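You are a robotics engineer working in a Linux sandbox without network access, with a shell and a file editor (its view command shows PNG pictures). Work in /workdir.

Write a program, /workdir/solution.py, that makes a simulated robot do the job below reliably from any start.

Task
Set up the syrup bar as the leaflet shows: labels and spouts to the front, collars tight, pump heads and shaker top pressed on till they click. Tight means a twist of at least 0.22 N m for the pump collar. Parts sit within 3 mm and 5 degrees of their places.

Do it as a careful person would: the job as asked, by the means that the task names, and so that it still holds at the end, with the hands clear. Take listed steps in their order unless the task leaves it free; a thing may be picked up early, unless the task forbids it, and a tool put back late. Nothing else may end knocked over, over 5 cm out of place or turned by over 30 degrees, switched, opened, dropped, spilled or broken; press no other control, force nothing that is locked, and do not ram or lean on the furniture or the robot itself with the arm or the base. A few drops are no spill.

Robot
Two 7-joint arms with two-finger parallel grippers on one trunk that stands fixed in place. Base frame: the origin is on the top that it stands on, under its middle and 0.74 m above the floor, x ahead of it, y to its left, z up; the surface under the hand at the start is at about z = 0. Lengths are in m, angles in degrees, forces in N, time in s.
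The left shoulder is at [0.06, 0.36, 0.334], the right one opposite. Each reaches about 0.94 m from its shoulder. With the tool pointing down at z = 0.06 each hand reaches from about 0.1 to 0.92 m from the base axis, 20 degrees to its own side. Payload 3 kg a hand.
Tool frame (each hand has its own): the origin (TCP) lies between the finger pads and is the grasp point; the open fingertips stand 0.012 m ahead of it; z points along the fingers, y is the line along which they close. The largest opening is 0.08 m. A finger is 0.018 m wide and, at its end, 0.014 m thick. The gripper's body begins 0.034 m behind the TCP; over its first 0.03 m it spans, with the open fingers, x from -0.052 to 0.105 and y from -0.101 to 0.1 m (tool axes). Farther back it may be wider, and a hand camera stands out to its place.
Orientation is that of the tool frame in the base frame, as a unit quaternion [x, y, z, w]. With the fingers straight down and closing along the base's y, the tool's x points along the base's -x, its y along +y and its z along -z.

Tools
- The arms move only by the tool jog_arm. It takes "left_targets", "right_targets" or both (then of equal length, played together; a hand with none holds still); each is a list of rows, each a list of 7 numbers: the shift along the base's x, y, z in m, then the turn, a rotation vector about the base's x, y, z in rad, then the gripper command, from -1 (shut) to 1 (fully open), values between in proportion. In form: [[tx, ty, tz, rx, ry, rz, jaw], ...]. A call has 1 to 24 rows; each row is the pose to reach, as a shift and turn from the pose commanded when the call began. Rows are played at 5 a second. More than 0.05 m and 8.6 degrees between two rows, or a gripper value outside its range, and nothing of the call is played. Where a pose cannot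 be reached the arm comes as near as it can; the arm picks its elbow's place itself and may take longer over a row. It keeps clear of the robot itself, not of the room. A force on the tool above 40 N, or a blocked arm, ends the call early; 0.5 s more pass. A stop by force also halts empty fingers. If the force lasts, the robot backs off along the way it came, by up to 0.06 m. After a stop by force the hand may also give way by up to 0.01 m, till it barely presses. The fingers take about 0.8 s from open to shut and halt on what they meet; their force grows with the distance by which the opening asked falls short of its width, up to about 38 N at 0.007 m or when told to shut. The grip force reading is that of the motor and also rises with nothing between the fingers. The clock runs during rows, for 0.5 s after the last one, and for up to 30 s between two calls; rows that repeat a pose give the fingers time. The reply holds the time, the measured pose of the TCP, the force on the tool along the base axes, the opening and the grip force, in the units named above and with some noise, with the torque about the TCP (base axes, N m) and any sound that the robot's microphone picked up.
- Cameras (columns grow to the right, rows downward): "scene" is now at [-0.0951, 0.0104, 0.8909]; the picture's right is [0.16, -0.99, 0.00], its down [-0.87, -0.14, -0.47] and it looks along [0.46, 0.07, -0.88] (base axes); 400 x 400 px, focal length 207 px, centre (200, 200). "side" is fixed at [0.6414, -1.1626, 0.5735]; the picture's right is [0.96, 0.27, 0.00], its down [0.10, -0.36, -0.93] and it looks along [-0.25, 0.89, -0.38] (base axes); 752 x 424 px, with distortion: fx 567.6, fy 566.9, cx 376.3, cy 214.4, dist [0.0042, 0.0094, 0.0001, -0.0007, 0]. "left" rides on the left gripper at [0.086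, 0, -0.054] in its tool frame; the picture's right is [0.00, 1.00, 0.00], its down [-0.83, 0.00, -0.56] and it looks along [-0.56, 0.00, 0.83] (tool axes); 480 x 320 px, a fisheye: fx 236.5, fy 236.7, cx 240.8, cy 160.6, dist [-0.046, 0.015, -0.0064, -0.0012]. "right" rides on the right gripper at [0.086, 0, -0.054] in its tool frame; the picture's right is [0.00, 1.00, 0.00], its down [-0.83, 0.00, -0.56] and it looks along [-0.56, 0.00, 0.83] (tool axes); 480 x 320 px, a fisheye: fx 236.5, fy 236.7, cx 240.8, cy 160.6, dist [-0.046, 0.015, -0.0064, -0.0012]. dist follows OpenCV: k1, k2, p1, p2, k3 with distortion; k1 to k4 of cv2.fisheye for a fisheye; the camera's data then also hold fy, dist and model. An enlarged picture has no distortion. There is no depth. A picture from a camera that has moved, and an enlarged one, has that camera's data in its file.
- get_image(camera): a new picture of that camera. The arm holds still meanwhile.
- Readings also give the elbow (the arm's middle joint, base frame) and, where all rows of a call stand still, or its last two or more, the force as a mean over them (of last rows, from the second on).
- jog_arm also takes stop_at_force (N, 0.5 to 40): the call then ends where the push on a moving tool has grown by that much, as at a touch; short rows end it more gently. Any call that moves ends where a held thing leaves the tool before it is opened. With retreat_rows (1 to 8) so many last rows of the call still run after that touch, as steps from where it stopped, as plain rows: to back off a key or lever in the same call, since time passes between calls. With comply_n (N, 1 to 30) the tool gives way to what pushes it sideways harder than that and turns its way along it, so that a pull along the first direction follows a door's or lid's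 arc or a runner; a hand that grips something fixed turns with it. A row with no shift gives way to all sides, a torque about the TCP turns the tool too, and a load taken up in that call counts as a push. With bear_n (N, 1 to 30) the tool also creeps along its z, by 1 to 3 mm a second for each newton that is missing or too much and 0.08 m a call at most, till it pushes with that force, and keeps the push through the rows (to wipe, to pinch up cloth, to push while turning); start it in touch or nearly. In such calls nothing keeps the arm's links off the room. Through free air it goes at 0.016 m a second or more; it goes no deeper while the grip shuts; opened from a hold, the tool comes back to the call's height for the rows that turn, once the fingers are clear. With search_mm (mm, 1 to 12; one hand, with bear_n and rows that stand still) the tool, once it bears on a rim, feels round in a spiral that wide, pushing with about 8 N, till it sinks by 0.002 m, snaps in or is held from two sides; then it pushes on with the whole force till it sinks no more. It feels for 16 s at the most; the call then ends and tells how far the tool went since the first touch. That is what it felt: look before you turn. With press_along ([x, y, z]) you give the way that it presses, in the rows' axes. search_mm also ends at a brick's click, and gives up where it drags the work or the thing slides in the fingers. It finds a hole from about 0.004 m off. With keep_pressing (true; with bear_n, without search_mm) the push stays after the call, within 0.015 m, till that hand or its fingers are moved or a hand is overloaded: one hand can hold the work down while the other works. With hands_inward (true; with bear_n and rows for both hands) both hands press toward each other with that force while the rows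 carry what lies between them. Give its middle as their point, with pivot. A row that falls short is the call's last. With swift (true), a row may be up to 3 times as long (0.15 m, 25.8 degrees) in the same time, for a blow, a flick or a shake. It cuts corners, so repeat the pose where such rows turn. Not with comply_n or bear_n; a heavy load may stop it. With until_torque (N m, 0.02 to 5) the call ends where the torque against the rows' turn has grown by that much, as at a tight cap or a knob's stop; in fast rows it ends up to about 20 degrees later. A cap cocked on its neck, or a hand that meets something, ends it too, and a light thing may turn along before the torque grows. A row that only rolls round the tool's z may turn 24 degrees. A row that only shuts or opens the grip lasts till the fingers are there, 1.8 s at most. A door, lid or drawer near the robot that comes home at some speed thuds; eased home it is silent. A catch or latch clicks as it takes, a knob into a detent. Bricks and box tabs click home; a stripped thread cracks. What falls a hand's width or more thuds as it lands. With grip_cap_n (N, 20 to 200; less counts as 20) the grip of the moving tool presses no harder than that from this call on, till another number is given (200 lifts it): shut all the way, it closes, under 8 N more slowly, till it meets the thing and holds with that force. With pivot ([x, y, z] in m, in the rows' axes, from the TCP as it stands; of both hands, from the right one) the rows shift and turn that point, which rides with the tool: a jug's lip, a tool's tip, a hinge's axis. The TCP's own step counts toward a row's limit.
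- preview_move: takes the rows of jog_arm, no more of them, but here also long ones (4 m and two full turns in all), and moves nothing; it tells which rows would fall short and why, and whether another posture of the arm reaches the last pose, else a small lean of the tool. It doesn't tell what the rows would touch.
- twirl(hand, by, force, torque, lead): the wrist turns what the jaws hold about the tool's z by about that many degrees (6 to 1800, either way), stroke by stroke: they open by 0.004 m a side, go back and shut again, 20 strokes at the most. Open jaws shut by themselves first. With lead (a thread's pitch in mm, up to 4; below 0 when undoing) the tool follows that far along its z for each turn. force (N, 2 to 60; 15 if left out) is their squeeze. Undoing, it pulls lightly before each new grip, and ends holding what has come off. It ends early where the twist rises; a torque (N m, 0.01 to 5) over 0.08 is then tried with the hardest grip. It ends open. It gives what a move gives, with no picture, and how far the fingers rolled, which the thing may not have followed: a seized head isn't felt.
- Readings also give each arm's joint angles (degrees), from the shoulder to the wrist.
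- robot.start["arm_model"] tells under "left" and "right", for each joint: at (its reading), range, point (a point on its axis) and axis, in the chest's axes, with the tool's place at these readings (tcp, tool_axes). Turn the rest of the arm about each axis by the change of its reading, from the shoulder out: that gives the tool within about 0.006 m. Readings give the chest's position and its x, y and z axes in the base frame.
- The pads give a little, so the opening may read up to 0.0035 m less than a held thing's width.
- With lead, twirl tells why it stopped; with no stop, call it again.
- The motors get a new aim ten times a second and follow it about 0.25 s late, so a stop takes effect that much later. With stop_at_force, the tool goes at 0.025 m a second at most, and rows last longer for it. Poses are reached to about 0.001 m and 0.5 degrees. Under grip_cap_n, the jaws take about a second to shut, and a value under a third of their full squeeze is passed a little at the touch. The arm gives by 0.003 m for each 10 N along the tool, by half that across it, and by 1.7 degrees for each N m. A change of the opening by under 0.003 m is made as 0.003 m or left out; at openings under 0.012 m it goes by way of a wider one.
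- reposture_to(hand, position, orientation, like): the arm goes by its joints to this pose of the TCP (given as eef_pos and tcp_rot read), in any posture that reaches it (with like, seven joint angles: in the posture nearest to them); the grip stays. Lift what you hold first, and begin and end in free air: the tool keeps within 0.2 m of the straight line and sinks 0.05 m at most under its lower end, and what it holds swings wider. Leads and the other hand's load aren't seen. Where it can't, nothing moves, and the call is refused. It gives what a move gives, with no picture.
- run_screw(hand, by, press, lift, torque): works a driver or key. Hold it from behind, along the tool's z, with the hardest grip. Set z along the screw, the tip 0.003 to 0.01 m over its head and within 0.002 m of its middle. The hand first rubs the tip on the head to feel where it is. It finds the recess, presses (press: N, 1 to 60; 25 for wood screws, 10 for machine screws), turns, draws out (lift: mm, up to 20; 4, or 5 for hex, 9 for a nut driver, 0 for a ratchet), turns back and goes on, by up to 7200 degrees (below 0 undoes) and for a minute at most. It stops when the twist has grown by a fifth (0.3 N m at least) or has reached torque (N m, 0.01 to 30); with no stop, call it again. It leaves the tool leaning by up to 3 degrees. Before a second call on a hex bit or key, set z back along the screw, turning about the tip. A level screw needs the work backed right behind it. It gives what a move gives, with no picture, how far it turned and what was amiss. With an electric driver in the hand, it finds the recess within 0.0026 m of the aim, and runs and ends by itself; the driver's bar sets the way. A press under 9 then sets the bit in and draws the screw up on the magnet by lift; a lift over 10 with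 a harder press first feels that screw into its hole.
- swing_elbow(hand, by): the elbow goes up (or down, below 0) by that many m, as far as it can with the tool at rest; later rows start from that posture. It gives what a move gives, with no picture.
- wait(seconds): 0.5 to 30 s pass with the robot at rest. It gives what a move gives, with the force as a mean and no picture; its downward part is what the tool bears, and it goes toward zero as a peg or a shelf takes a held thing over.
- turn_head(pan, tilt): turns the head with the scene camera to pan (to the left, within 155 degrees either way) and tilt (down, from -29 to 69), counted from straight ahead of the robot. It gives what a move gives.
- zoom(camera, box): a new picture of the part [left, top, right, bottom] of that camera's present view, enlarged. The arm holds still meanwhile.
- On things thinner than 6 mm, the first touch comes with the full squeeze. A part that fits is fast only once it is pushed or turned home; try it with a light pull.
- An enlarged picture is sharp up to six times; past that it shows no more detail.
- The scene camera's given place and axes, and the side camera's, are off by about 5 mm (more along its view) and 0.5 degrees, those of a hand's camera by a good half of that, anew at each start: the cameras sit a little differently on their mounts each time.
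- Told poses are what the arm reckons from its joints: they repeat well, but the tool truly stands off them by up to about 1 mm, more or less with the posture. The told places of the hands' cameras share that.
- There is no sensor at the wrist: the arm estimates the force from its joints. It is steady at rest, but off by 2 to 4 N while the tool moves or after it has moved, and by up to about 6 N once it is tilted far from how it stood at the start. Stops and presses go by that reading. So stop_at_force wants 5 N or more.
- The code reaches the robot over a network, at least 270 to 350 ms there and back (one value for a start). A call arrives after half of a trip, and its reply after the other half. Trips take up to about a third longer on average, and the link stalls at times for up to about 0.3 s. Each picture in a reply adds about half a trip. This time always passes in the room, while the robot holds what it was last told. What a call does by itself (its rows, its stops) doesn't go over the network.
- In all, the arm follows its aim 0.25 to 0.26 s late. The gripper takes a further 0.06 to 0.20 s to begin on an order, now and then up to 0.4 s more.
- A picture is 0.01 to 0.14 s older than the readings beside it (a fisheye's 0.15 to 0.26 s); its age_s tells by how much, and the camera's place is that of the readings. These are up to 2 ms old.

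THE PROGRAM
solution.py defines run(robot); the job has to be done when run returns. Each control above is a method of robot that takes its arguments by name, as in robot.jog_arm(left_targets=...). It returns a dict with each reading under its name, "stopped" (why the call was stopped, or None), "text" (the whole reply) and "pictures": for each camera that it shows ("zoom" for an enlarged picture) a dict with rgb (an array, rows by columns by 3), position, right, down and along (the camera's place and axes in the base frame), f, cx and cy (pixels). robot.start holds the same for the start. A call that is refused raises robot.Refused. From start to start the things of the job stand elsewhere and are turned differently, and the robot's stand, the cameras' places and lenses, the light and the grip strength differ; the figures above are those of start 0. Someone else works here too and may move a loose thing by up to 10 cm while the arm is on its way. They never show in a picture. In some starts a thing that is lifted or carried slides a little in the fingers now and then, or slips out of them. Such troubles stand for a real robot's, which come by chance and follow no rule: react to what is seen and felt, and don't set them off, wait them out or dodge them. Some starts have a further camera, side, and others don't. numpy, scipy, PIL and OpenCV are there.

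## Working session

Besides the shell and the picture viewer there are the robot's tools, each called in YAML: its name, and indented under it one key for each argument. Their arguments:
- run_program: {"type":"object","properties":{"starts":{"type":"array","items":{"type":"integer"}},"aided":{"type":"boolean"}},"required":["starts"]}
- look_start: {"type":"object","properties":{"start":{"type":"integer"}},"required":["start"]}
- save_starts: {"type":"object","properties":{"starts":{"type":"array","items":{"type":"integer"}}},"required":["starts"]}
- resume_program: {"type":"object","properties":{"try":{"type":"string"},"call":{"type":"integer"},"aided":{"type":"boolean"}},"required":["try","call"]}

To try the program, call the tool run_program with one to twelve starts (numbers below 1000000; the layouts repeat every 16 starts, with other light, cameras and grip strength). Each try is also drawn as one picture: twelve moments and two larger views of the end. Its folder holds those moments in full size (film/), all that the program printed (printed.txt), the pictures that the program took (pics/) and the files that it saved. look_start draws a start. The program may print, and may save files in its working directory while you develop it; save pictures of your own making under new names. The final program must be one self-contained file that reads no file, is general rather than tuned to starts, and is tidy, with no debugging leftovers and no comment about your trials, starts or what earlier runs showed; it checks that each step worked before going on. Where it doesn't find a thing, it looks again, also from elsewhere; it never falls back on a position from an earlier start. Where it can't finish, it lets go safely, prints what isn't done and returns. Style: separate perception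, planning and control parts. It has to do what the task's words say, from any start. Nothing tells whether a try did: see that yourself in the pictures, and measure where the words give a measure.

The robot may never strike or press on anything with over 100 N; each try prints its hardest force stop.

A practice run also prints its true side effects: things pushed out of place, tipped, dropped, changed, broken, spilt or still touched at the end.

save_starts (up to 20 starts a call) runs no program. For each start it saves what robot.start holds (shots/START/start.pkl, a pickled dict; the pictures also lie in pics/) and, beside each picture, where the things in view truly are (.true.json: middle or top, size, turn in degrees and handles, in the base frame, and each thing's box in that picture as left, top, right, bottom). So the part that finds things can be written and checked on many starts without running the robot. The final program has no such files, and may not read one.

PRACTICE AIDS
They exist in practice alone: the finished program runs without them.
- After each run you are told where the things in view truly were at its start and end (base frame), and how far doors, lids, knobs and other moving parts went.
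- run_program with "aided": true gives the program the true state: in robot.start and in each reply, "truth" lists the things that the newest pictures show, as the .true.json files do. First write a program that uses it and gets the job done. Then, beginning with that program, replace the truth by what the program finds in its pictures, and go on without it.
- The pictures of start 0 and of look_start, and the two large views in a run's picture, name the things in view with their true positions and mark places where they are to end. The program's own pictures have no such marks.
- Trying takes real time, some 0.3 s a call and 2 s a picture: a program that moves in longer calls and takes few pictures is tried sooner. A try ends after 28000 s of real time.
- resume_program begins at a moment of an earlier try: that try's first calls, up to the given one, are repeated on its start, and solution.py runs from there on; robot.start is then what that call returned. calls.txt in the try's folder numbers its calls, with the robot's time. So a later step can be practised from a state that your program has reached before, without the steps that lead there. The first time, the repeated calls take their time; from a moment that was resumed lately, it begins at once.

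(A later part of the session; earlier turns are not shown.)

```bash
cd /workdir; cat dev/p6_job.py
```

```text
# ======================================================================================================
# Control, part 3: handling the parts
# ======================================================================================================

THREAD_TRAVEL, THREAD_DEGREES, COLLAR_TORQUE = 0.0065, 730, 0.4


class Hands:
    """The skills. `retreats` holds for each hand the pose in free air that it goes back to when a step fails."""

    def __init__(self, body, room, planner, mover, scout):
        self.body, self.room, self.planner, self.mover, self.scout = body, room, planner, mover, scout
        self.loads, self.retreats = mover.loads, {}

    def straddle(self, load, picks):
        """Brings the open jaws round the thing. Returns the hand."""
        body, thing, hand, planned = self.body, load.thing, picks[0].hand, load.thing.pose
        if thing.shape is TROUGH:
            self.scout.look_at(thing, [hand])
        reach = self.mover.go(picks)
        body.grip(hand, load.hold.opening)

        def grasp():
            if load.hold.round:
                return shifted(reach.path[1], thing.pose[:3, 3] - planned[:3, 3])
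            return thing.pose @ inverse(planned) @ reach.path[1]

        self.scout.inspect(hand, thing)
        self.retreats[hand] = backed(grasp(), STANDOFF)
        self.planner.failed.append(reach)
        body.glide(hand, backed(grasp(), STANDOFF - 0.02))
        body.glide(hand, grasp(), stop_at_force=10)
        self.scout.inspect(hand, thing, 0.003, 2 * DEG)
        body.settle(hand, grasp(), 0.0006)
        if np.linalg.norm(body.tool(hand)[:3, 3] - grasp()[:3, 3]) > 0.003:
            raise Trouble(f"the hand does not get near enough to the {thing.shape.name}")
        self.planner.failed.pop()
        return hand

    def grasp(self, hand, load):
        thing = load.thing
        held = inverse(self.body.tool(hand)) @ thing.pose
        if thing.shape is TROUGH and held[:3, 0] @ load.held[:3, 0] < 0:
            held = held @ upright(0, 0, 0, np.pi)
        self.body.grip(hand, 0.0)
        if not load.hold.fits(self.body.width(hand)):
            self.body.grip(hand, load.hold.opening)
            raise Trouble(f"the jaws did not close on the {thing.shape.name}")
        self.loads[hand], thing.carrier = replace(load, held=held, source=thing.pose), None

    def pick(self, load, picks):
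        """Takes the thing and lifts it. Returns the hand."""
        hand = self.straddle(load, picks)
        self.grasp(hand, load)
        self.retreats[hand] = raised(self.body.aims[hand], load.hold.lift)
        self.body.glide(hand, self.retreats[hand], 0.015)
        del self.retreats[hand]
        self.check_hold(hand)
        return hand

    def holds(self, hand):
        return bool(self.loads[hand]) and self.loads[hand].hold.fits(self.body.width(hand))

    def check_hold(self, hand):
        if not self.holds(hand):
            raise Trouble("the part slipped from the fingers")

    def seating(self, hand, target):
        """The tool pose that puts the held part at the target; a round one may keep its turn."""
        load = self.loads[hand]
        if load.hold.round:
            target = upright(*target[:3, 3], yaw_of(self.body.tool(hand) @ load.held))
        return target @ load.grip

    def carry(self, hand, targets, height):
        """Takes the held part to this height above one of the targets, and returns that one."""
        reach = self.mover.go(self.planner.placings(hand, self.loads[hand], targets, height))
        self.retreats[hand] = reach.path[0]
        self.check_hold(hand)
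        return reach.path[1] @ self.loads[hand].held

    def bring(self, hand, site):
        """Brings the held part to just above its site. Returns the tool pose that seats it."""
        self.carry(hand, site.targets, site.looks[0])
        if site.base.shape is not STAND:
            self.scout.look_past_load(hand, site.base.thing)
        for height, lower in zip(site.looks, site.looks[1:] + (site.entry + 0.003,)):
            self.scout.inspect_load(hand, site)
            seated = self.seating(hand, site.pose)
            self.body.glide(hand, raised(seated, height))
            self.retreats[hand] = raised(seated, site.looks[0])
            self.body.glide(hand, raised(seated, lower), stop_at_force=8)
        self.body.settle(hand, raised(seated, lower), 0.0004, 0.2 * DEG if site.shape is TROUGH else 0.6 * DEG)
        return seated

    def above(self, hand, T):
        return self.body.tool(hand)[2, 3] - T[2, 3]

    def push(self, hand, seated, force):
        self.body.push_down(hand, self.above(hand, seated), force)
        self.check_hold(hand)

    def clicked(self):
        return self.body.heard("snap", "click")

    def lower(self, hand, seated, rest, caught):
        """Lowers the held part into a hole or onto a pin as far as a light push takes it."""
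        self.body.sounds.clear()
        self.push(hand, seated, 7)
        if self.above(hand, seated) > rest + 0.0015:
            self.push(hand, seated, 11)
        if self.above(hand, seated) > caught and not self.clicked():
            self.body.feel_for_hole(hand)
        if self.above(hand, seated) > caught and not self.clicked():
            raise Trouble(f"the {self.loads[hand].thing.shape.name} does not go in")

    def press(self, hand, site, seated):
        """Presses the held part down on its site. Returns whether it clicked."""
        for force in (22, 32, 38):
            if not self.clicked():
                self.push(hand, seated, force)
        if not self.clicked() and self.above(hand, seated) > site.rest / 2:
            raise Trouble(f"the {site.shape.name} does not go home")
        return self.clicked()

    def screw(self, hand, site):
        """Turns the collar between the open jaws down its thread. Returns whether it became tight. One that jams long
        before the thread's end is turned back and started anew."""
        body, lowest, turned = self.body, site.pose[2, 3] + 0.0205, 0
        for _ in range(5):
            to_go = THREAD_TRAVEL * np.clip(1 - turned / THREAD_DEGREES, 0, 1)
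            body.move(hand, raised(body.aims[hand], lowest + to_go + 0.0015 - body.tool(hand)[2, 3]), stop_at_force=8)
            reply = body.twirl(hand, by=900, force=22, torque=COLLAR_TORQUE, lead=float(max(0.2, 400 * (to_go + 0.0015))))
            turned += abs(reply["fingers rolled"])
            if "torque asked for" in (reply["stopped"] or ""):
                if turned > 0.7 * THREAD_DEGREES:
                    return True
                body.twirl(hand, by=-float(turned + 90), force=30, torque=2 * COLLAR_TORQUE, lead=-1000 * THREAD_TRAVEL * 360 / THREAD_DEGREES)
                turned = 0
        return False

    def straighten(self, hand, site):
        """Turns the head between the open jaws on its pump. Returns whether its spout then points to the front."""
        head = site.thing
        for turns_left in range(3, -1, -1):
            self.scout.inspect(hand, head, 0.003, 15 * DEG)
            error = wrap(yaw_of(site.pose) - yaw_of(head.pose))
            if abs(error) < 2.5 * DEG or not turns_left:
                return abs(error) < 4.5 * DEG
            self.body.grip(hand, 0.0)
            self.body.move(hand, head.pose @ upright(0, 0, 0, error) @ inverse(head.pose) @ self.body.aims[hand])
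            self.body.grip(hand, HOLDS[HEAD].opening)

    def let_go(self, hand):
        load = self.loads[hand]
        T = self.body.tool(hand) @ load.held
        self.body.grip(hand, load.hold.opening)
        self.loads[hand], self.retreats[hand] = None, backed(self.body.tool(hand), STANDOFF)
        load.thing.pose = upright(*T[:3, 3], yaw_of(T))

    def withdraw(self, hand):
        self.body.glide(hand, backed(self.body.aims[hand], STANDOFF))
        del self.retreats[hand]

    def put_by(self, hand, spots=()):
        """Sets the held part down at one of these spots, or else at any free one or where it came from."""
        load = self.loads[hand]
        thing, height = load.thing, load.hold.lift
        target = self.carry(hand, turned_poses(spots) or turned_poses(self.planner.free_spots(thing)[:3]) + [load.source], height)
        self.scout.inspect_load(hand)
        seated = self.seating(hand, upright(*target[:3, 3], yaw_of(target)))
        self.body.glide(hand, raised(seated, height))
        self.body.move(hand, raised(seated, 0.03 if thing.shape is PUMP else 0.012), stop_at_force=8)
        self.lower(hand, seated, 0.02, 0.02)
        self.let_go(hand)
        thing.put_by = True
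        thing.pose[2, 3], thing.carrier = target[2, 3], self.room.all(RACK)[0] if thing.shape is PUMP else None
        self.withdraw(hand)

    def recover(self):
        """After a failed step: notes what has fallen, and brings the hands back into free air."""
        for hand in HANDS:
            if self.loads[hand] and not self.holds(hand):
                load, self.loads[hand] = self.loads[hand], None
                thing = load.thing
                thing.pose = upright(*self.body.tool(hand)[:2, 3])
                if thing.shape is PUMP and apart(thing.pose, load.source) < 0.01:
                    thing.pose, thing.carrier = load.source, self.room.all(RACK)[0]
                else:
                    self.room.lose(thing)
            if hand in self.retreats:
                self.body.move(hand, self.retreats.pop(hand))

    def give_up(self):
        """Sets down what is still held, on a free spot or else on what lies below, and parks the arms."""
        with suppress(Trouble):
            self.recover()
        for hand in filter(self.loads.get, HANDS):
            with suppress(Trouble):
                self.put_by(hand)
            with suppress(Trouble):
                if self.loads[hand]:
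                    self.body.move(hand, raised(self.body.aims[hand], -self.body.tool(hand)[2, 3]), stop_at_force=7)
                    self.let_go(hand)
                    self.withdraw(hand)
        with suppress(Trouble):
            self.mover.park_both()


# ======================================================================================================
# Control, part 4: the job
# ======================================================================================================

ATTEMPTS, EASY, ELBOW_ROOM = 10, 8.5, 0.16


class Job:
    def __init__(self, robot):
        self.body, self.room = Body(robot), Room()
        self.planner = Planner(self.body, self.room)
        self.mover = Mover(self.body, self.planner)
        self.scout = Scout(self.body, self.room, self.planner, self.mover)
        self.hands = Hands(self.body, self.room, self.planner, self.mover, self.scout)
        self.sites = []

    def loose(self, site):
        """The parts that could go to the site, the nearest first."""
        for shape in dict.fromkeys(thing.shape for thing in self.room.lost if thing.shape is not PUMP):
            if self.scout.lacking(shape):
                self.scout.find(shape)
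        if all(thing.placed for thing in self.room.all(site.shape)):
            self.scout.find(RACK if site.shape is PUMP else site.shape)
        return sorted((thing for thing in self.room.all(site.shape) if not thing.placed), key=lambda thing: apart(thing.pose, site.pose))

    def fetch(self, site):
        """Picks up a part for the site, by way of a free spot where no one grip serves well. Returns the hand."""
        holds = [HOLDS[site.shape]] + (MAKESHIFTS[TROUGH] if site.shape is TROUGH else [])
        for limit in (EASY, 1.5 * EASY, np.inf, np.inf):
            things = self.loose(site)
            if site.shape in FLASKS:
                self.scout.read_label(things[0])
            for thing in things:
                plan = self.planner.transfer(thing, holds, site.targets, site.looks[0], limit)
                if plan:
                    return self.hands.pick(*plan)
            fresh = [thing for thing in things if not thing.put_by and thing.shape is not PUMP]
            if not any(self.relay(thing, limit) for thing in fresh) and limit == np.inf and not self.make_way(things[0], site):
                self.relay(things[0], limit)
        raise Trouble(f"the {site.shape.name} is out of reach")

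    def relay(self, thing, limit, shunned=()):
        """Takes the thing to a free spot, well away from the solids `shunned`. Returns whether there is a way to do so that
        costs less than `limit`."""
        holds = [HOLDS[thing.shape]] + MAKESHIFTS.get(thing.shape, [])
        spots = [spot for spot in self.planner.free_spots(thing) if not shunned or distances(shunned, spot[:3, 3]).min() > ELBOW_ROOM]
        for spot in spots[:3] if self.planner.within_reach(thing, holds) else ():
            plan = self.planner.transfer(thing, holds, turned_poses([spot]), HOLDS[thing.shape].lift, limit + 1)
            if plan:
                self.hands.put_by(self.hands.pick(replace(plan[0], tries=0), plan[1]), [spot])
                return True
        return False

    def make_way(self, part, site):
        """Puts by the loose thing that is most in the way of taking the part to its site. Returns whether there was one."""
        wanted = moved(part.shape.bulk, part.pose) + moved(part.shape.bulk, site.pose)
        gaps = {thing: distances(wanted, thing.pose[:3, 3]).min() for thing in self.room.things
                if thing.shape in HOLDS and not thing.carrier and thing is not part}
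        near = sorted((thing for thing in gaps if gaps[thing] < ELBOW_ROOM), key=lambda thing: gaps[thing] - thing.shape.points[:, 2].max())
        return any(self.relay(thing, np.inf, wanted) for thing in near)

    def take(self, site):
        """Returns a hand that holds a part for the site."""
        for hand, load in self.hands.loads.items():
            if load and load.tries:
                return hand
            if load:
                self.hands.put_by(hand)
        return self.fetch(site)

    def mount(self, site):
        """Puts a part into the site and makes it fast."""
        hands, hand = self.hands, self.take(site)
        thing = hands.loads[hand].thing
        hands.loads[hand].tries -= 1
        seated = hands.bring(hand, site)
        hands.lower(hand, seated, site.rest, site.caught)
        clicked = site.shape in (HEAD, TOP) and hands.press(hand, site, seated)
        hands.let_go(hand)
        thing.pose = upright(*site.pose[:3, 3], yaw_of(thing.pose))
        if site.base.shape is STAND or site.shape is PUMP:
            hands.withdraw(hand)
            self.check(hand, site, thing)
            site.take(thing, done=True)
            return
        site.take(thing, done=False)
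        if site.shape is COLLAR:
            site.done = hands.screw(hand, site)
        else:
            site.done = (site.shape is TOP or hands.straighten(hand, site)) and clicked
        hands.withdraw(hand)

    def check(self, hand, site, thing):
        """Looks whether a part that has been set in stands right; if not, it stays a loose part."""
        try:
            self.scout.inspect(hand, thing, 0.008)
        except Missing:
            self.scout.look_at(thing)
        if thing.shape in FLASKS:
            self.scout.read_label(thing, by_sight=True)
        turned = thing.shape in FLASKS and abs(wrap(yaw_of(thing.pose) - yaw_of(site.pose))) > 4.5 * DEG
        if turned or apart(thing.pose, site.pose) > 0.004:
            raise Trouble(f"the {thing.shape.name} does not stand right")

    def miss(self, thing):
        """Takes a thing that was not seen for moved, along with its pile. The stand gets a second look first."""
        if thing.bottom.shape is not STAND or self.scout.misses(thing.shape, thing.pose) > 1:
            for hand in filter(self.hands.loads.get, HANDS):
                self.hands.put_by(hand)
            self.room.lose(thing.bottom)

    def fill(self, site):
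        """Tries till the site has its part, getting over what goes wrong on the way."""
        last = None
        for _ in range(ATTEMPTS):
            try:
                self.hands.recover()
                if isinstance(last, Missing):
                    self.miss(last.thing)
                if not site.thing:
                    self.mount(site)
                return
            except Trouble as trouble:
                print(f"{site.name}: {trouble}")
                last = trouble
        raise Trouble(f"the {site.name} could not be fitted")

    def explore(self):
        for _ in range(3):
            try:
                self.sites = leaflet_steps(self.scout.explore())
                return
            except Trouble as trouble:
                print(f"looking round: {trouble}")
        raise Trouble("the table could not be surveyed")


def run(robot):
    job = Job(robot)
    try:
        job.explore()
        for site in job.sites:
            job.fill(site)
        job.mover.park_both()
    except Trouble as trouble:
        print(f"Stopped: {trouble}.")
        job.hands.give_up()
    undone = [site.name for site in job.sites or leaflet_steps(None) if not site.done]
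    print(f"Not done, or not confirmed: {', '.join(undone)}." if undone else "The syrup bar is set up.")
```

```bash
cd /workdir; cat dev/p5_scout.py; cat dev/p4_move.py
```

```text
# ======================================================================================================
# Control, part 2: getting about, and looking for things
# ======================================================================================================

INVENTORY = {STAND: 1, RACK: 1, **{flask: 1 for flask in FLASKS}, SHAKER: 1, TROUGH: 1, COLLAR: 4, HEAD: 4, TOP: 1}
SURE, DOUBTFUL, PRINTED = 0.75, 0.42, 0.22


class NoWay(Trouble):
    """The arm can't be brought to where it is wanted."""


class Missing(Trouble):
    def __init__(self, thing):
        super().__init__(f"the {thing.shape.name} is not where it was")
        self.thing = thing


class Mover:
    """Takes the hands about the room, with what they carry."""

    def __init__(self, body, planner):
        self.body, self.planner = body, planner
        self.loads = {hand: None for hand in HANDS}

    def space(self, hand):
        other = self.body.posture(OTHER[hand])
        if self.loads[hand]:
            return self.planner.carrying(hand, other, self.loads[hand])
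        return self.planner.space(hand, other, opening=self.body.width(hand))

    def steer(self, hand, goal):
        """Takes the tool by rows along the line that a move of the joints to the goal would give it."""
        start = self.body.posture(hand)
        steps = np.linspace(0, 1, int(np.abs(goal - start).max() / (20 * DEG)) + 2)[:, None]
        poses = self.body.arms[hand].tool(start + steps * (goal - start))
        return self.space(hand).allows(start, poses) and all(self.body.move(hand, T) for T in poses[1:])

    def travel(self, hand, goal):
        """Returns whether the tool got to where the posture has it."""
        for _ in range(4):
            way = [] if self.body.is_at(hand, goal) else self.space(hand).way(self.body.posture(hand), goal)
            if way is None:
                return False
            refused = next((q for q in way if not self.body.reposture(hand, q)), None)
            if refused is None:
                return True
            if not self.steer(hand, refused):
                return False
            if refused is way[-1]:
                return True
        return False

    def park(self, hand):
        if not any(self.travel(hand, posture) for posture in PARKS[hand]):
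            raise Trouble(f"there is no way to park the {hand} arm")

    def park_both(self):
        for hand in sorted(HANDS, key=lambda hand: self.body.tool(hand)[2, 3]):
            self.park(hand)

    def go(self, reaches):
        """Goes to the start of the first of these reaches that there is a way to, and returns it."""
        for reach in reaches[:8]:
            hand = reach.hand
            self.planner.failed.append(reach)
            if self.travel(OTHER[hand], reach.park) and self.travel(hand, reach.posture):
                if self.body.is_at(hand, reach.posture) or reach.space.allows(self.body.posture(hand), reach.path):
                    return self.planner.failed.pop()
        raise NoWay("there is no way to get there")


class Scout:
    """Finds the things, and keeps their poses in the room up to date."""

    def __init__(self, body, room, planner, mover):
        self.body, self.room, self.planner, self.mover = body, room, planner, mover
        self.cameras = Cameras(body, room)
        self.doubts, self.vacant = [], []
        self.ground = lattice(np.arange(0.04, 0.72, 0.03), np.arange(-0.8, 0.82, 0.03), [0.01])
        self.unseen = np.ones(len(self.ground), bool)
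        extent = body.arms["left"].balls(np.array([body.posture("left"), PARKS["left"][0]]), ARM_BALLS)[..., 1] + ARM_BALLS[:, 4]
        room.area[1, 1] = extent.max() + 0.03

    def explore(self):
        """Learns the room and the cameras' mounts, and finds all parts. Returns the stand."""
        body, room = self.body, self.room
        room.unknown_height = 0.27
        self.mover.park_both()
        stand = self.find_stand()
        room.unknown_height = 0.17
        for hand in HANDS:
            self.calibrate_hand(hand, stand)
        self.mover.park_both()
        picture = self.cameras.overview()
        picture.blockers = body.shadow("scene")
        seen = locate(STAND, stand.pose, picture, 0.025, 1 * DEG, UNCALIBRATED)
        self.cameras.mounts["scene"] = calibrate(STAND, [picture], [seen.pose], known=stand.pose)[1]
        room.things = [stand]
        self.find_furniture(picture)
        picture.blockers += room.blockers()
        self.take_stock(picture, room.area)
        self.search(INVENTORY)
        room.unknown_height = 0.0
        return stand

    def find_furniture(self, picture):
        self.room.area = table_edges(picture, table_colour(picture, np.array([[0.1, 0.5], [-0.45, 0.4]])))
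        self.room.things.append(Thing(LEAFLET, spot_leaflet(picture, self.room.area).pose))

    def find_stand(self):
        for pan, tilt in ((0, 62), (15, 56), (-15, 56)):
            self.body.call("turn_head", pan=pan, tilt=tilt)
            picture, self.room.things = self.cameras.overview(), []
            self.find_furniture(picture)
            for score, T in spot(STAND, picture, self.room.area, 1, self.room.bulk(), UNCALIBRATED):
                if score > DOUBTFUL:
                    return self.room.add(STAND, upright(*T[:2, 3], 0, yaw_of(T)))
        raise Trouble("the stand is not to be seen")

    def calibrate_hand(self, hand, stand):
        """Learns a hand camera's mount from two opposite views of the stand, between which only the wrist turns."""
        above, axis = stand.pose[:3, 3] + 0.2 * UP, yaw_of(stand.pose)
        paths = [[tool_pose(above, first + way * angle) for angle in (0, np.pi / 2, np.pi)]
                 for first in axis + np.radians([0, 180, 20, 160, 200, 340]) for way in (1, -1)]
        path = self.mover.go(self.planner.reaches(hand, paths)).path
        pictures, fits = [], []
        for turns in ([], path[1:]):
            for T in turns:
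                self.body.glide(hand, T)
            pictures.append(self.cameras.closeup(hand, apply(self.body.tool(hand), [[-0.06, 0, 0.18]]), 0.125, [stand]))
            guesses = [stand.pose] if fits or hand != HANDS[0] else [stand.pose, stand.pose @ upright(0, 0, 0, np.pi)]
            fits.append(max((locate(STAND, T, pictures[-1], 0.024, 1.5 * DEG, UNCALIBRATED) for T in guesses), key=lambda fit: fit.support))
            stand.pose = upright(*fits[-1].pose[:2, 3], 0, yaw_of(fits[-1].pose))
        stand.pose, self.cameras.mounts[hand] = calibrate(STAND, pictures, [fit.pose for fit in fits])

    def lacking(self, shape):
        return INVENTORY[shape] - len(self.room.all(shape))

    def misses(self, shape, T):
        """How often a close look has failed to show such a thing at this place."""
        return sum(shape is other and apart(T, place) < 0.01 for other, place in self.vacant)

    def is_ruled_out(self, shape, T, picture):
        """A sighting from afar does not count where a close look has shown that no such thing is there."""
        return picture.camera == "scene" and self.misses(shape, T) > 0

    def take_stock(self, picture, area):
        """Adds the things that are still lacking and that the picture shows within the area."""
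        for shape in filter(self.lacking, INVENTORY):
            for score, T in spot(shape, picture, area, self.lacking(shape), self.room.bulk())[:self.lacking(shape) + 1]:
                if not self.room.has_room_for(shape, T) or self.is_ruled_out(shape, T, picture):
                    continue
                if score > SURE and self.lacking(shape):
                    self.room.add(shape, upright(*T[:2, 3], 0, yaw_of(T))).signs = label_signs(T, picture) if shape in FLASKS else {}
                    picture.blockers += moved(shape.opaque, T)
                elif score > DOUBTFUL and picture.camera == "scene":
                    self.doubts.append((score, shape, T))
        inside = ((self.ground[:, :2] > area[:, 0]) & (self.ground[:, :2] < area[:, 1])).all(1)
        self.unseen &= ~(inside & picture.shows(picture.project(self.ground), 20) & ~hidden(self.ground, picture.eye, picture.blockers, -0.012))

    def lookout(self):
        """The next point worth a close look: a doubtful sighting, else the middle of the largest patch not yet seen."""
        self.doubts = sorted((doubt for doubt in self.doubts if self.lacking(doubt[1])), key=lambda doubt: doubt[0])
        if self.doubts:
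            return self.doubts.pop()[2][:3, 3] + 0.02 * UP
        left = self.room.area[1, 1]
        bases = [cylinder(0.1, (0, 0.3), *arm.base[:2, 3]) for arm in self.body.arms.values()] + HEAD_POST[:1]
        points = self.ground[self.unseen & (np.abs(self.ground[:, 1] - left + 0.65) < 0.6) & (distances(self.room.bulk() + bases, self.ground).min(1) > 0.015)]
        if not len(points):
            return None
        worth = np.exp(-(np.linalg.norm(points[:, :2] - (0.25, left - 0.65), axis=1) / 0.45) ** 2)
        return points[((np.linalg.norm(points[:, None] - points, axis=-1) < 0.09) @ worth).argmax()]

    def search(self, shapes, looks=18):
        """Looks about with the hand cameras till none of these shapes is lacking, or nothing is left to look at."""
        for _ in range(looks):
            point = self.lookout() if any(map(self.lacking, shapes)) else None
            if point is None:
                return
            self.unseen &= np.linalg.norm(self.ground - point, axis=1) > 0.035
            with suppress(NoWay):
                self.look_round(self.mover.go(self.planner.views(point, SPINS, 0.3)).hand, point)

    def find(self, shape):
        """Looks for a lacking thing: first round the place where it was lost, then all over the table."""
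        room = self.room
        solids = shape.bulk + [solid for thing in room.lost for solid in moved(thing.shape.bulk, thing.pose)]
        room.unknown_height = max(solid.frame[2, 3] + solid.half[2] for solid in solids) + 0.01
        for thing in room.lost:
            self.doubts.append((1.0, thing.shape, thing.pose))
            self.unseen |= np.linalg.norm(self.ground[:, :2] - thing.pose[:2, 3], axis=1) < 0.13
        try:
            self.search([shape], 2)
            for _ in range(2):
                if self.lacking(shape):
                    self.mover.park_both()
                    self.take_stock(self.cameras.overview(), room.area)
                    self.search([shape], 10)
                    self.unseen |= bool(self.lacking(shape))
        finally:
            room.unknown_height = 0.0
        if self.lacking(shape):
            raise Trouble(f"a {shape.name} is not to be found")

    def look_round(self, hand, point, reach=0.12):
        area = np.column_stack([point[:2] - reach, np.minimum(point[:2] + reach, self.room.area[:, 1])])
        self.take_stock(self.cameras.closeup(hand, point[None], reach + 0.02), area)

    def looks_of(self, thing):
        """The shape that a thing shows: a pump's collar counts as a part of it."""
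        return COLLARED_PUMP if thing.shape is PUMP and len(self.room.pile(thing)) > 1 else thing.shape

    def measure(self, thing, picture, radius, swing):
        """Updates the thing's pose from the picture. One that was found again where it seemed missing may show less clearly."""
        shape = self.looks_of(thing)
        fit = locate_trough(thing.pose, picture, radius, swing) if shape is TROUGH else locate(shape, thing.pose, picture, radius, swing)
        least = (0.28 if thing.shape is SHAKER else 0.4) * max(0.6, 0.8 ** self.misses(thing.shape, thing.pose))
        if fit.support < least or len(fit.sure) < 40:
            self.vacant.append((thing.shape, thing.pose))
            raise Missing(thing)
        measured = upright(*fit.pose[:2, 3], thing.pose[2, 3], yaw_of(fit.pose))
        self.room.move(thing, measured)
        if thing.shape in FLASKS:
            for quarter, sign in label_signs(measured, picture).items():
                thing.signs[quarter] = max(sign, thing.signs.get(quarter, 0))

    def inspect(self, hand, thing, radius=0.012, swing=6 * DEG):
        """Measures a thing in a close-up of its own."""
        points = apply(thing.pose, thing.shape.points)
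        self.measure(thing, self.cameras.closeup(hand, points, radius + 0.004, [thing]), radius, swing)

    def inspect_load(self, hand, site=None):
        """Measures how the hand holds its part, and in the same picture where the base of its site stands."""
        tool, load = self.body.tool(hand), self.mover.loads[hand]
        thing = load.thing
        points, shown = apply(tool @ load.held, thing.shape.points), [thing]
        if site:
            base = site.base.thing
            there = apply(base.pose, base.shape.points)
            points = np.vstack([points, there[np.linalg.norm(there - site.pose[:3, 3], axis=1) < (0.06 if base.shape is PUMP else 0.16)]])
            shown += self.room.pile(base) if base.shape is PUMP else [base]
        picture = self.cameras.closeup(hand, points, 0.008, shown)
        fit = locate_in_hand(thing.shape, tool @ load.held, tool, picture)
        if fit.support < 0.25:
            raise Trouble(f"the {thing.shape.name} is not seen in the hand")
        thing.pose, load.held = fit.pose, inverse(tool) @ fit.pose
        if site:
            picture.blockers += moved(thing.shape.bulk + thing.shape.opaque, thing.pose)
            self.measure(base, picture, 0.005, 1 * DEG if base.shape is STAND else 4 * DEG)

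    def look_past_load(self, hand, base):
        """Shifts the hand, where that is needed for its camera to see the base past the part that it holds."""
        tool, load = self.body.aims[hand], self.mover.loads[hand]
        side, space, lens = tool[:3, 1], self.mover.space(hand), self.cameras.lenses[hand]
        riding = self.body.hand_shadow(hand) + moved(load.thing.shape.opaque, tool @ load.held)
        shifts = [0 * side, 0.018 * side, -0.018 * side] + [distance * np.cross(side, UP) for distance in (0.02, 0.04, 0.06)]
        counts = np.zeros(len(shifts))
        for k, shift in enumerate(shifts):
            if k == 0 or space.allows(self.body.posture(hand), [shifted(tool, shift / 2), shifted(tool, shift)]):
                lens.pose = shifted(tool, shift) @ CAMERA_ON_TOOL
                lens.blockers = moved(riding, pose(shift)) + self.room.blockers([load.thing] + self.room.pile(base))
                counts[k] = len(Outline(self.looks_of(base), base.pose, lens).points)
        choice = np.argmax(counts >= 0.75 * counts.max())
        if choice:
            self.body.glide(hand, shifted(tool, shifts[choice]))

    def look_at(self, thing, hands=HANDS):
        """Measures a thing from a view of its own: the trough from its side, where both its ends show."""
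        headings = yaw_of(thing.pose) + np.radians([90, -90, 70, 110, -70, -110]) if thing.shape is TROUGH else SPINS
        point = apply(thing.pose, thing.shape.lid * UP)
        self.inspect(self.mover.go(self.planner.views(point, headings, 0.24, hands, [thing])).hand, thing, 0.022)

    def read_label(self, flask, by_sight=False):
        """Looks at a flask till the face with its label is known, and makes that face its front. Unless the label has to
        be known `by_sight`, three blank faces tell where it is."""
        for _ in range(4):
            unseen = [quarter for quarter in range(4) if quarter not in flask.signs]
            printed = [quarter for quarter, sign in flask.signs.items() if sign > PRINTED]
            if printed or len(unseen) == 1 and not by_sight:
                front = max(printed, key=flask.signs.get) if printed else unseen[0]
                flask.pose = flask.pose @ upright(0, 0, 0, front * np.pi / 2)
                flask.signs = {(quarter - front) % 4: sign for quarter, sign in flask.signs.items()}
                return
            if not unseen:
                flask.signs = {}
                continue
            toward = [yaw_of(flask.pose) + (quarter + 1) * np.pi / 2 for quarter in unseen]
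            point, views = flask.pose[:3, 3] + 0.06 * UP, []
            for wanted in (2, 1):
                headings = [h for h in yaw_of(flask.pose) + np.arange(8) * np.pi / 4 if (np.cos(h - np.array(toward)) > 0.5).sum() >= wanted]
                views += [replace(view, cost=view.cost - 2 * wanted) for view in self.planner.views(point, headings, 0.25, HANDS, [flask], (10 * DEG, 0.0, 25 * DEG))]
            self.inspect(self.mover.go(sorted(views, key=lambda view: view.cost)).hand, flask)
        raise Trouble(f"the label of the {flask.shape.name} is not to be seen")


# ======================================================================================================
# Control, part 1: moves and pictures
# ======================================================================================================

GIVE = 0.0006


class Refusal(Trouble):
    """The robot would not make a move, and stands as it stood."""


class Body:
    """The arms and grippers, with their latest readings, the poses and openings last asked of them, and what was heard."""

    def __init__(self, robot):
        self.robot, self.readings = robot, robot.start
        self.arms = {hand: Arm(hand, robot.start["arm_model"][hand]) for hand in HANDS}
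        self.jaws = {hand: 0.08 for hand in HANDS}
        self.aims = {hand: self.tool(hand) for hand in HANDS}
        self.sounds = []

    def call(self, name, **arguments):
        try:
            reply = getattr(self.robot, name)(**arguments)
        except self.robot.Refused as refusal:
            raise Refusal(f"{name} was refused: {refusal}") from None
        if "left_eef_pos" in reply:
            self.readings = reply
        self.sounds += [line for line in reply["text"].splitlines() if line.startswith("heard")]
        return reply

    def tool(self, hand):
        return pose(self.readings[hand + "_eef_pos"], Rotation.from_quat(self.readings[hand + "_tcp_rot"]).as_matrix())

    def posture(self, hand):
        return self.arms[hand].from_readings(self.readings[hand + "_joint angles"])

    def is_at(self, hand, posture):
        return (np.abs(self.posture(hand) - posture).max() < 15 * DEG
                and np.abs(self.tool(hand) - self.arms[hand].tool(posture)).max() < 0.02)

    def width(self, hand):
        return self.readings[hand + "_width"]

    def jog(self, hand, steps, **options):
        """Plays rows of shifts and turns, with the jaws as they were last told."""
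        rows = [[*map(float, step), self.jaws[hand] / 0.04 - 1] for step in steps]
        reply = self.call("jog_arm", **{hand + "_targets": rows}, **options)
        aim, last = self.aims[hand], np.array(rows[-1])
        aim = pose(aim[:3, 3] + last[:3], Rotation.from_rotvec(last[3:6]).as_matrix() @ aim[:3, :3])
        strayed = reply["stopped"] or "bear_n" in options or np.linalg.norm(aim[:3, 3] - self.tool(hand)[:3, 3]) > 0.003
        self.aims[hand] = self.tool(hand) if strayed else aim
        return reply

    def move(self, hand, T, stride=0.02, **options):
        """Goes straight to T in rows no longer than `stride`. Returns whether it got there unhindered."""
        aim = self.aims[hand]
        change = np.r_[T[:3, 3] - aim[:3, 3], rotation_between(aim, T)]
        count = min(24, int(max(np.linalg.norm(change[:3]) / stride, np.linalg.norm(change[3:]) / (7.7 * DEG))) + 1)
        reply = self.jog(hand, np.arange(1, count + 1)[:, None] / count * change, **options)
        return not reply["stopped"] and np.linalg.norm(T[:3, 3] - self.tool(hand)[:3, 3]) < 0.008

    def glide(self, hand, T, stride=0.02, **options):
        """Goes straight to T through what ought to be free air."""
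        if not self.move(hand, T, stride, **options):
            raise Trouble("the hand did not get through")

    def settle(self, hand, T, tolerance=0.0004, angle=0.5 * DEG):
        """Corrects what is left between the tool and T. The joints stick a little, so it goes by halves."""
        for _ in range(5):
            here = self.tool(hand)
            error = np.r_[T[:3, 3] - here[:3, 3], rotation_between(here, T)]
            if np.linalg.norm(error[:3] * [1, 1, 0.4]) < tolerance and np.linalg.norm(error[3:]) < angle:
                return
            self.jog(hand, [0.6 * error])

    def push_down(self, hand, travel, force):
        """Goes down slowly by `travel` and by what the arm then gives, or till it presses with the force."""
        self.move(hand, raised(self.aims[hand], -travel - 0.003 - GIVE * force), 0.002, stop_at_force=force)

    def feel_for_hole(self, hand, force=12):
        self.jog(hand, np.zeros((3, 6)), bear_n=force, search_mm=4, press_along=[0, 0, -1])

    def twirl(self, hand, **arguments):
        reply = self.call("twirl", hand=hand, **arguments)
        self.aims[hand], self.jaws[hand] = self.tool(hand), self.width(hand)
        return reply

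    def heard(self, *sounds):
        return any(sound in line for line in self.sounds for sound in sounds)

    def grip(self, hand, opening):
        self.jaws[hand] = opening
        self.jog(hand, np.zeros((1, 6)))

    def reposture(self, hand, q):
        """Moves the joints straight to the posture. Returns whether the robot made that move."""
        arm, T = self.arms[hand], self.arms[hand].tool(q)
        for _ in range(3):
            with suppress(Refusal):
                reply = self.call("reposture_to", hand=hand, position=T[:3, 3].tolist(), like=arm.to_readings(q).tolist(),
                                  orientation=Rotation.from_matrix(T[:3, :3]).as_quat().tolist())
                self.aims[hand] = self.tool(hand) if reply["stopped"] else T
                if reply["stopped"]:
                    raise Trouble(f"the arm stopped on its way: {reply['stopped']}")
                return True
        return False

    def hand_shadow(self, hand):
        """Solids that stand for a hand's palm and fingers in the view of its own camera."""
        solids, inner = [box(span(0, 0.02), span(0, 0.1), (-0.1, -0.034))], self.width(hand) / 2
        for side in (-1, 1):
            solids += [box(span(0, 0.0095), sorted((side * inner, side * (inner + 0.016))), (-0.009, 0.012)),
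                       box(span(0, 0.0115), sorted((side * (inner + 0.002), side * (inner + 0.027))), (-0.04, -0.009))]
        return moved(solids, self.tool(hand))

    def shadow(self, camera):
        """Solids that stand for the parts of the robot that may be in a camera's view."""
        arms = [solid for hand in HANDS for solid in arm_shadow(self.arms[hand], self.posture(hand), 5 if hand == camera else 8)]
        return HEAD_POST[:2] + arms + (self.hand_shadow(camera) if camera in HANDS else [])


class Cameras:
    """Takes pictures, with what is known of the cameras' mounts and of what stands in their view."""

    def __init__(self, body, room):
        self.body, self.room = body, room
        self.mounts = {camera: np.eye(4) for camera in (*HANDS, "scene")}
        self.lenses = {camera: Picture(body.readings["pictures"][camera], camera) for camera in self.mounts}

    def picture(self, data, camera, without=()):
        return Picture(data, camera, self.mounts[camera], self.body.shadow(camera) + self.room.blockers(without))

    def zoom(self, camera, low, high):
        return self.body.call("zoom", camera=camera, box=[int(v) for v in (*low, *high)])["pictures"]["zoom"]

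    def overview(self):
        """The whole table in one picture, put together from enlarged tiles of the scene camera's view."""
        lens = self.lenses["scene"]
        side, middle = int(min(0.47 * lens.focal[0], lens.size[0] / 4)), lens.size // 2
        tiles = [[self.zoom("scene", middle + side * np.array([i, j]), middle + side * np.array([i + 1, j + 1]))
                  for i in range(-2, 2)] for j in (-1, 0)]
        rgb = np.vstack([np.hstack([tile["rgb"] for tile in row]) for row in tiles])
        return self.picture({**tiles[0][0], "rgb": rgb}, "scene")

    def closeup(self, hand, points, margin, without=()):
        """An enlarged picture from a hand's camera that shows the points and a margin round them."""
        lens = self.lenses[hand]
        lens.pose = self.body.tool(hand) @ CAMERA_ON_TOOL @ self.mounts[hand]
        uv = lens.project(points)
        pixels = margin * lens.focal[0] / np.linalg.norm(points - lens.eye, axis=1, keepdims=True)
        low, high = (np.clip(corner, (70, 5), lens.size - (70, 5)) for corner in ((uv - pixels).min(0), (uv + pixels).max(0)))
        spare = np.maximum(60 - (high - low), 0) / 2
        return self.picture(self.zoom(hand, np.maximum(low - spare, 0), np.minimum(high + spare, lens.size)), hand, without)
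```

```bash
cd /workdir; cat dev/p3b_grasp.py
```

```text
# ======================================================================================================
# Planning, part 2: the room, the places of the parts, and which hand takes what and how
# ======================================================================================================

STANDOFF = 0.07
SPINS = np.arange(0, 360, 30) * DEG
TILTS = tuple(np.radians([0, -15, 15, -30, 27, -45]))
PARKS = {hand: [np.array([swing, -10, 0, -50, 0, 60, 0]) * DEG for swing in swings]
         for hand, swings in (("left", (-25, -30, 15)), ("right", (0, 35, -15)))}


@dataclass(eq=False)
class Thing:
    """`signs` tells for the faces of a flask seen so far how much each looks like its label; `carrier` is the thing
    that this one sits in or on."""
    shape: Shape
    pose: np.ndarray
    signs: dict = field(default_factory=dict)
    carrier: "Thing" = None
    put_by: bool = False
    placed: bool = False

    @property
    def bottom(self):
        """The lowest thing of the pile that this one is in."""
        return self.carrier.bottom if self.carrier else self


class Room:
    """The table's area between the walls, the things on it, those that are not where they were, and the height up
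    to which unknown things may stand."""

    def __init__(self):
        self.area, self.things, self.lost, self.unknown_height = WHOLE_AREA.copy(), [], [], 0.0

    def bulk(self, without=()):
        return [solid for thing in self.things if thing not in without for solid in moved(thing.shape.bulk, thing.pose)]

    def blockers(self, without=()):
        return [solid for thing in self.things if thing not in without for solid in moved(thing.shape.opaque, thing.pose)]

    def solids(self, without=()):
        far, left = self.area[:, 1]
        return [box((-1, 2), (-2, 2), (-1, self.unknown_height)), box((far, 2), (-2, 2), (-1, 3)),
                box((-1, 2), (left, 2), (-1, 3))] + self.bulk(without)

    def all(self, shape):
        return [thing for thing in self.things if thing.shape is shape]

    def has_room_for(self, shape, T):
        return ((apply(T, shape.points)[:, :2] < self.area[:, 1] - 0.005).all()
                and distances(self.bulk(), T[:3, 3] + 0.01 * UP).min() > min(shape.radius, 0.014))

    def pile(self, thing):
        """The thing with all that it carries."""
        return [thing] + [part for rider in self.things + self.lost if rider.carrier is thing for part in self.pile(rider)]

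    def move(self, thing, T):
        change = T @ inverse(thing.pose)
        for part in self.pile(thing):
            part.pose = change @ part.pose

    def lose(self, thing):
        pile = self.pile(thing)
        self.lost += [part for part in pile if part in self.things]
        self.things = [part for part in self.things if part not in pile]

    def add(self, shape, T):
        """Enters a thing that has been found; a lost one comes back with what it carried."""
        thing = next((thing for thing in self.lost if thing.shape is shape), None)
        if thing is None:
            thing = Thing(shape, T)
            self.things += [thing] + [Thing(PUMP, T @ upright(x, 0, RACKED_Z), carrier=thing) for x in RACK_HOLES if shape is RACK]
            return thing
        if shape is RACK and T[:3, 0] @ thing.pose[:3, 0] < 0:
            T = T @ upright(0, 0, 0, np.pi)
        self.move(thing, T)
        self.things += self.pile(thing)
        self.lost = [part for part in self.lost if part not in self.things]
        return thing


@dataclass(eq=False)
class Site:
    """The place of a part: `seat` in the frame of the part at the site `base`. It meets that part `entry` above its
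    seat, a light push brings it down to `rest`, and both are measured with it held at each of the heights `looks`."""
    name: str
    shape: Shape
    base: "Site" = None
    seat: tuple = (0, 0, 0)
    entry: float = 0.0
    looks: tuple = ()
    rest: float = 0.0
    thing: Thing = None
    done: bool = False

    @property
    def stand(self):
        return self.base.stand if self.base else self.thing

    @property
    def pose(self):
        return upright(*apply(self.base.thing.pose, self.seat), yaw_of(self.stand.pose))

    def take(self, thing, done):
        self.thing, self.done, thing.carrier, thing.placed = thing, done, self.base.thing, True

    @property
    def caught(self):
        """The height below which the part can't be standing on the rim, even if it has slid in the fingers."""
        return max(self.rest + 0.002, self.entry - 0.008)

    @property
    def targets(self):
        """The poses that are right for the part."""
        return turned_poses([self.pose]) if HOLDS[self.shape].round else [self.pose]


def leaflet_steps(stand):
    """The sites in the order of the leaflet."""
    base = Site("stand", STAND, thing=stand)
    trough = Site("drip trough", TROUGH, base, (TROUGH_X, TROUGH_Y, FLOOR_Z), 0.006, (0.035, 0.01))
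    flasks = [Site(shape.name, shape, base, (x, POCKET_Y, FLOOR_Z), 0.028, (0.058, 0.033)) for shape, x in zip(FLASKS, POCKET_X)]
    pumps = [Site(f"pump of the {flask.name}", PUMP, flask, (0, 0, 0.019), 0.028, (0.145, 0.048)) for flask in flasks]
    collars = [Site(f"collar of the {pump.base.name}", COLLAR, pump, (0, 0, COLLAR_Z), 0.028, (0.088,), 0.0145) for pump in pumps]
    heads = [Site(f"head of the {pump.base.name}", HEAD, pump, (0, 0, 0.145), 0.011, (0.045,), 0.0075) for pump in pumps]
    shaker = Site("sprinkle shaker", SHAKER, base, (RING_X, POCKET_Y, FLOOR_Z), 0.02, (0.05,))
    return [trough, *flasks, *pumps, *collars, *heads, shaker, Site("shaker top", TOP, shaker, (0, 0, 0.0575), 0.01, (0.05,), 0.004)]


@dataclass(eq=False)
class Hold:
    """How a shape is gripped. The fingertips reach down to `floor` in its frame, at the place `at`, where it is `width`
    wide; leaning fingers may stay `short` of that place. The hand may have any of the `headings` and `tilts` on it, and
    it is the same after any of the turns `spins`. It is clear of its old place after rising by `lift`, and may lean
    by `max_lean` on its way."""
    floor: float
    width: float
    opening: float
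    headings: tuple = (0.0,)
    spins: tuple = tuple(SPINS)
    tilts: tuple = TILTS
    at: tuple = (0.0, 0.0)
    short: float = 0.0
    lift: float = 0.04
    max_lean: float = 50 * DEG

    @property
    def round(self):
        return len(self.spins) > 2

    def fits(self, width):
        """Whether jaws that are shut down to this width hold the thing."""
        return max(self.width / 2, self.width - 0.005) < width < self.width + 0.004

    def grips(self, tilt):
        """Poses of the tool in the thing's frame."""
        height = self.floor + 0.012 * np.cos(tilt) + 0.009 * abs(np.sin(tilt))
        return [upright(*self.at, height, heading) @ tool_pose((-self.short * np.sign(tilt), 0, 0), 0, tilt) for heading in self.headings]


HOLDS = {
    TROUGH: Hold(0.008, 0.0015, 0.018, (0.0, np.pi), (0.0, np.pi), at=(0.0, -0.0192), lift=0.06),
    PUMP: Hold(0.1195, 0.012, 0.03, lift=0.14),
    COLLAR: Hold(0.003, 0.0368, 0.054, tilts=(0.0,)),
    HEAD: Hold(0.002, 0.028, 0.046, tuple(np.radians([90, -90, 70, 110, -70, -110, 55, 125, -55, -125])), (0.0,)),
    SHAKER: Hold(0.032, 0.044, 0.062, max_lean=12 * DEG),
    TOP: Hold(0.002, 0.0464, 0.064),
    **{flask: Hold(0.116, 0.028, 0.05, tuple(SPINS), (0.0,), lift=0.06, max_lean=10 * DEG) for flask in FLASKS}}

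# Holds for things that stand close to the robot's body or to other things. All but the trough's serve only to put them by.
MAKESHIFTS = {
    TROUGH: [replace(HOLDS[TROUGH], at=(x, -0.0192)) for x in (-0.05, 0.05)],
    COLLAR: [replace(HOLDS[COLLAR], tilts=TILTS[1:]), replace(HOLDS[COLLAR], floor=0.0015, tilts=TILTS[4:], short=0.01)],
    HEAD: [Hold(0.004, 0.069, 0.08, (0.0, np.pi), (0.0,), at=(0.0, -0.0205)),
           Hold(0.006, 0.008, 0.03, HOLDS[HEAD].headings[:2], (0.0,), at=(0.0, -0.049))],
    TOP: [replace(HOLDS[TOP], tilts=TILTS[4:], short=0.008)]}


@dataclass
class Load:
    """A thing in a hand, with its pose `held` in the tool's frame and the pose `source` that it was taken from. After
    so many `tries` at a site it is put by."""
    thing: Thing
    hold: Hold
    held: np.ndarray
    source: np.ndarray = None
    tries: int = 2

    @property
    def grip(self):
        return inverse(self.held)

    def balls(self):
        """Balls on the tool that cover the thing."""
        rows = []
        for solid in moved(self.thing.shape.bulk, self.held):
            half = np.add(solid.half, (solid.radius, solid.radius, 0))
            axis = half.argmax()
            radius = max(0.008, solid.radius if solid.radius and axis == 2 else np.linalg.norm(np.delete(half, axis)))
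            end = max(0.0, half[axis] - 0.6 * radius)
            rows += [(8, *apply(solid.frame, along * np.eye(3)[axis]), radius) for along in np.linspace(-end, end, int(1.5 * end / radius) + 2)]
        return np.array(rows)


def turned_poses(poses):
    return [T @ upright(0, 0, 0, spin) for T in poses for spin in SPINS]


def view_pose(point, heading, tilt, distance):
    """The tool pose from which the hand camera looks straight at the point."""
    tool = tool_pose((0, 0, 0), heading, tilt)
    return shifted(tool, point - apply(tool @ CAMERA_ON_TOOL, distance * UP))


@dataclass
class Reach:
    """A hand goes along `path` from `posture`, while the other arm rests at `park`, within `space`."""
    cost: float
    hand: str
    path: list
    posture: np.ndarray
    park: np.ndarray
    space: Space


class Planner:
    """Chooses hands, grips and postures. `body` tells how the arms stand now; reaches like the `failed` ones are shunned."""

    def __init__(self, body, room):
        self.body, self.room, self.failed = body, room, []

    def space(self, hand, other_posture, without=(), **load):
        arms = self.body.arms
        return Space(arms[hand], self.room.solids(without), arms[OTHER[hand]], other_posture, **load)

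    def reaches(self, hand, paths, opening=0.08, without=(), near=None):
        """The ways of going along any of the paths, the best first."""
        near = self.body.posture(hand) if near is None else near
        crowded = any(apart(path[0], self.body.arms[OTHER[hand]].base) < 0.35 for path in paths[:1])
        found = []
        for rank, park in enumerate(PARKS[OTHER[hand]][:3 if crowded else 1]):
            space = self.space(hand, park, without, opening=opening)
            for path in paths:
                handicap = 0.5 * (rank > 0) + 3 * sum(old.hand == hand and np.abs(old.path[0] - path[0]).max() < 0.1 for old in self.failed)
                found += [Reach(cost + handicap, hand, path, q, park, space) for cost, q in space.best_postures(path, near)[:2]]
            if any(reach.cost < 2.2 for reach in found):
                break
        return sorted(found, key=lambda reach: reach.cost)

    def change_cost(self, hand):
        """What it costs to use this hand if the other one has to be parked first."""
        return 0.8 * (not any(self.body.is_at(OTHER[hand], park) for park in PARKS[OTHER[hand]]))

    def views(self, point, headings, distance, hands=HANDS, without=(), tilts=TILTS[:5]):
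        """Reaches from which a hand camera has a free view of the point, the best first."""
        found, blockers = [], self.room.blockers(without)
        for tilt in tilts:
            if any(reach.cost < 1.5 + 3 * abs(tilt) for reach in found):
                continue
            tools = [view_pose(point, heading, tilt, distance) for heading in headings]
            paths = [[T] for T in tools if not hidden(point[None], (T @ CAMERA_ON_TOOL)[:3, 3], blockers)[0]]
            for hand in hands if paths else ():
                for reach in self.reaches(hand, paths):
                    shadow = arm_shadow(self.body.arms[hand], reach.posture, 5) + arm_shadow(self.body.arms[OTHER[hand]], reach.park)
                    if not hidden(point[None], (reach.path[0] @ CAMERA_ON_TOOL)[:3, 3], shadow)[0]:
                        found.append(replace(reach, cost=reach.cost + 3 * abs(tilt) + self.change_cost(hand)))
        return sorted(found, key=lambda reach: reach.cost)

    def pickings(self, hand, load):
        grasps = [load.thing.pose @ upright(0, 0, 0, spin) @ load.grip for spin in load.hold.spins]
        return self.reaches(hand, [[backed(T, STANDOFF), T, raised(T, load.hold.lift)] for T in grasps], load.hold.opening)

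    def placings(self, hand, load, targets, height, near=None):
        grasps = [target @ load.grip for target in targets]
        without = [load.thing] + (self.room.all(PUMP) if load.thing.shape is COLLAR else [])
        return self.reaches(hand, [[raised(T, height), T, backed(T, STANDOFF)] for T in grasps], load.hold.opening, without, near)

    def carrying(self, hand, other_posture, load):
        return self.space(hand, other_posture, [load.thing], opening=load.hold.width, load=load.balls(), max_lean=load.hold.max_lean)

    def connects(self, load, picking, placing):
        lifted = self.body.arms[picking.hand].follow(picking.posture[None], picking.path)[0][-1, 0]
        return self.carrying(picking.hand, placing.park, load).way(lifted, placing.posture) is not None

    def choices(self, thing, holds):
        """(handicap, hand, load) for each way of holding the thing, the most natural first."""
        found = []
        for hold in holds:
            for tilt in hold.tilts:
                for rank, grip in enumerate(hold.grips(tilt)):
                    awkwardness = 4 * abs(tilt) + 0.2 * (rank // 2) * (thing.shape is HEAD) + 1.5 * (hold.at != holds[0].at or hold.short > 0)
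                    found += [(awkwardness + self.change_cost(hand), hand, Load(thing, hold, inverse(grip))) for hand in HANDS]
        return sorted(found, key=lambda choice: choice[0])

    def transfer(self, thing, holds, targets, height, limit=np.inf):
        """The best (load, pickings) that cost less than `limit` for taking the thing to one of the target poses, or None."""
        best = None
        for handicap, hand, load in self.choices(thing, holds):
            picks = self.pickings(hand, load) if handicap + 1 < limit else []
            if picks and handicap + picks[0].cost < limit:
                for place in self.placings(hand, load, targets, height, picks[0].posture)[:3]:
                    cost = handicap + picks[0].cost + place.cost
                    if cost < limit and self.connects(load, picks[0], place):
                        best, limit = (load, picks), cost
        return best

    def within_reach(self, thing, holds):
        return any(self.pickings(hand, load) for _, hand, load in self.choices(thing, holds))

    def free_spots(self, thing):
        """Upright poses where the thing can be put by, the roomiest first: on the bare table between the arms, or
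        for a pump in its rack."""
        if thing.shape is PUMP:
            holes = [rack.pose @ upright(x, 0, RACKED_Z) for rack in self.room.all(RACK) for x in RACK_HOLES]
            return [T for T in holes if all(apart(T, pump.pose) > 0.02 for pump in self.room.all(PUMP) if pump is not thing)]
        points = lattice(np.arange(0.18, 0.56, 0.02), self.room.area[1, 1] - np.arange(0.16, 1.15, 0.02), [0.01])
        bases = [cylinder(0.2, (0, 0.3), *arm.base[:2, 3]) for arm in self.body.arms.values()]
        room = distances(self.room.bulk([thing]) + bases, points).min(1) - thing.shape.radius
        merit = np.minimum(room, 0.07) - 0.06 * np.linalg.norm(points[:, :2] - (0.3, 0), axis=1)
        spots = []
        for k in np.argsort(-merit):
            if room[k] > 0.02 and all(np.linalg.norm(points[k, :2] - spot[:2, 3]) > 0.07 for spot in spots):
                spots.append(upright(*points[k, :2]))
        return spots
```

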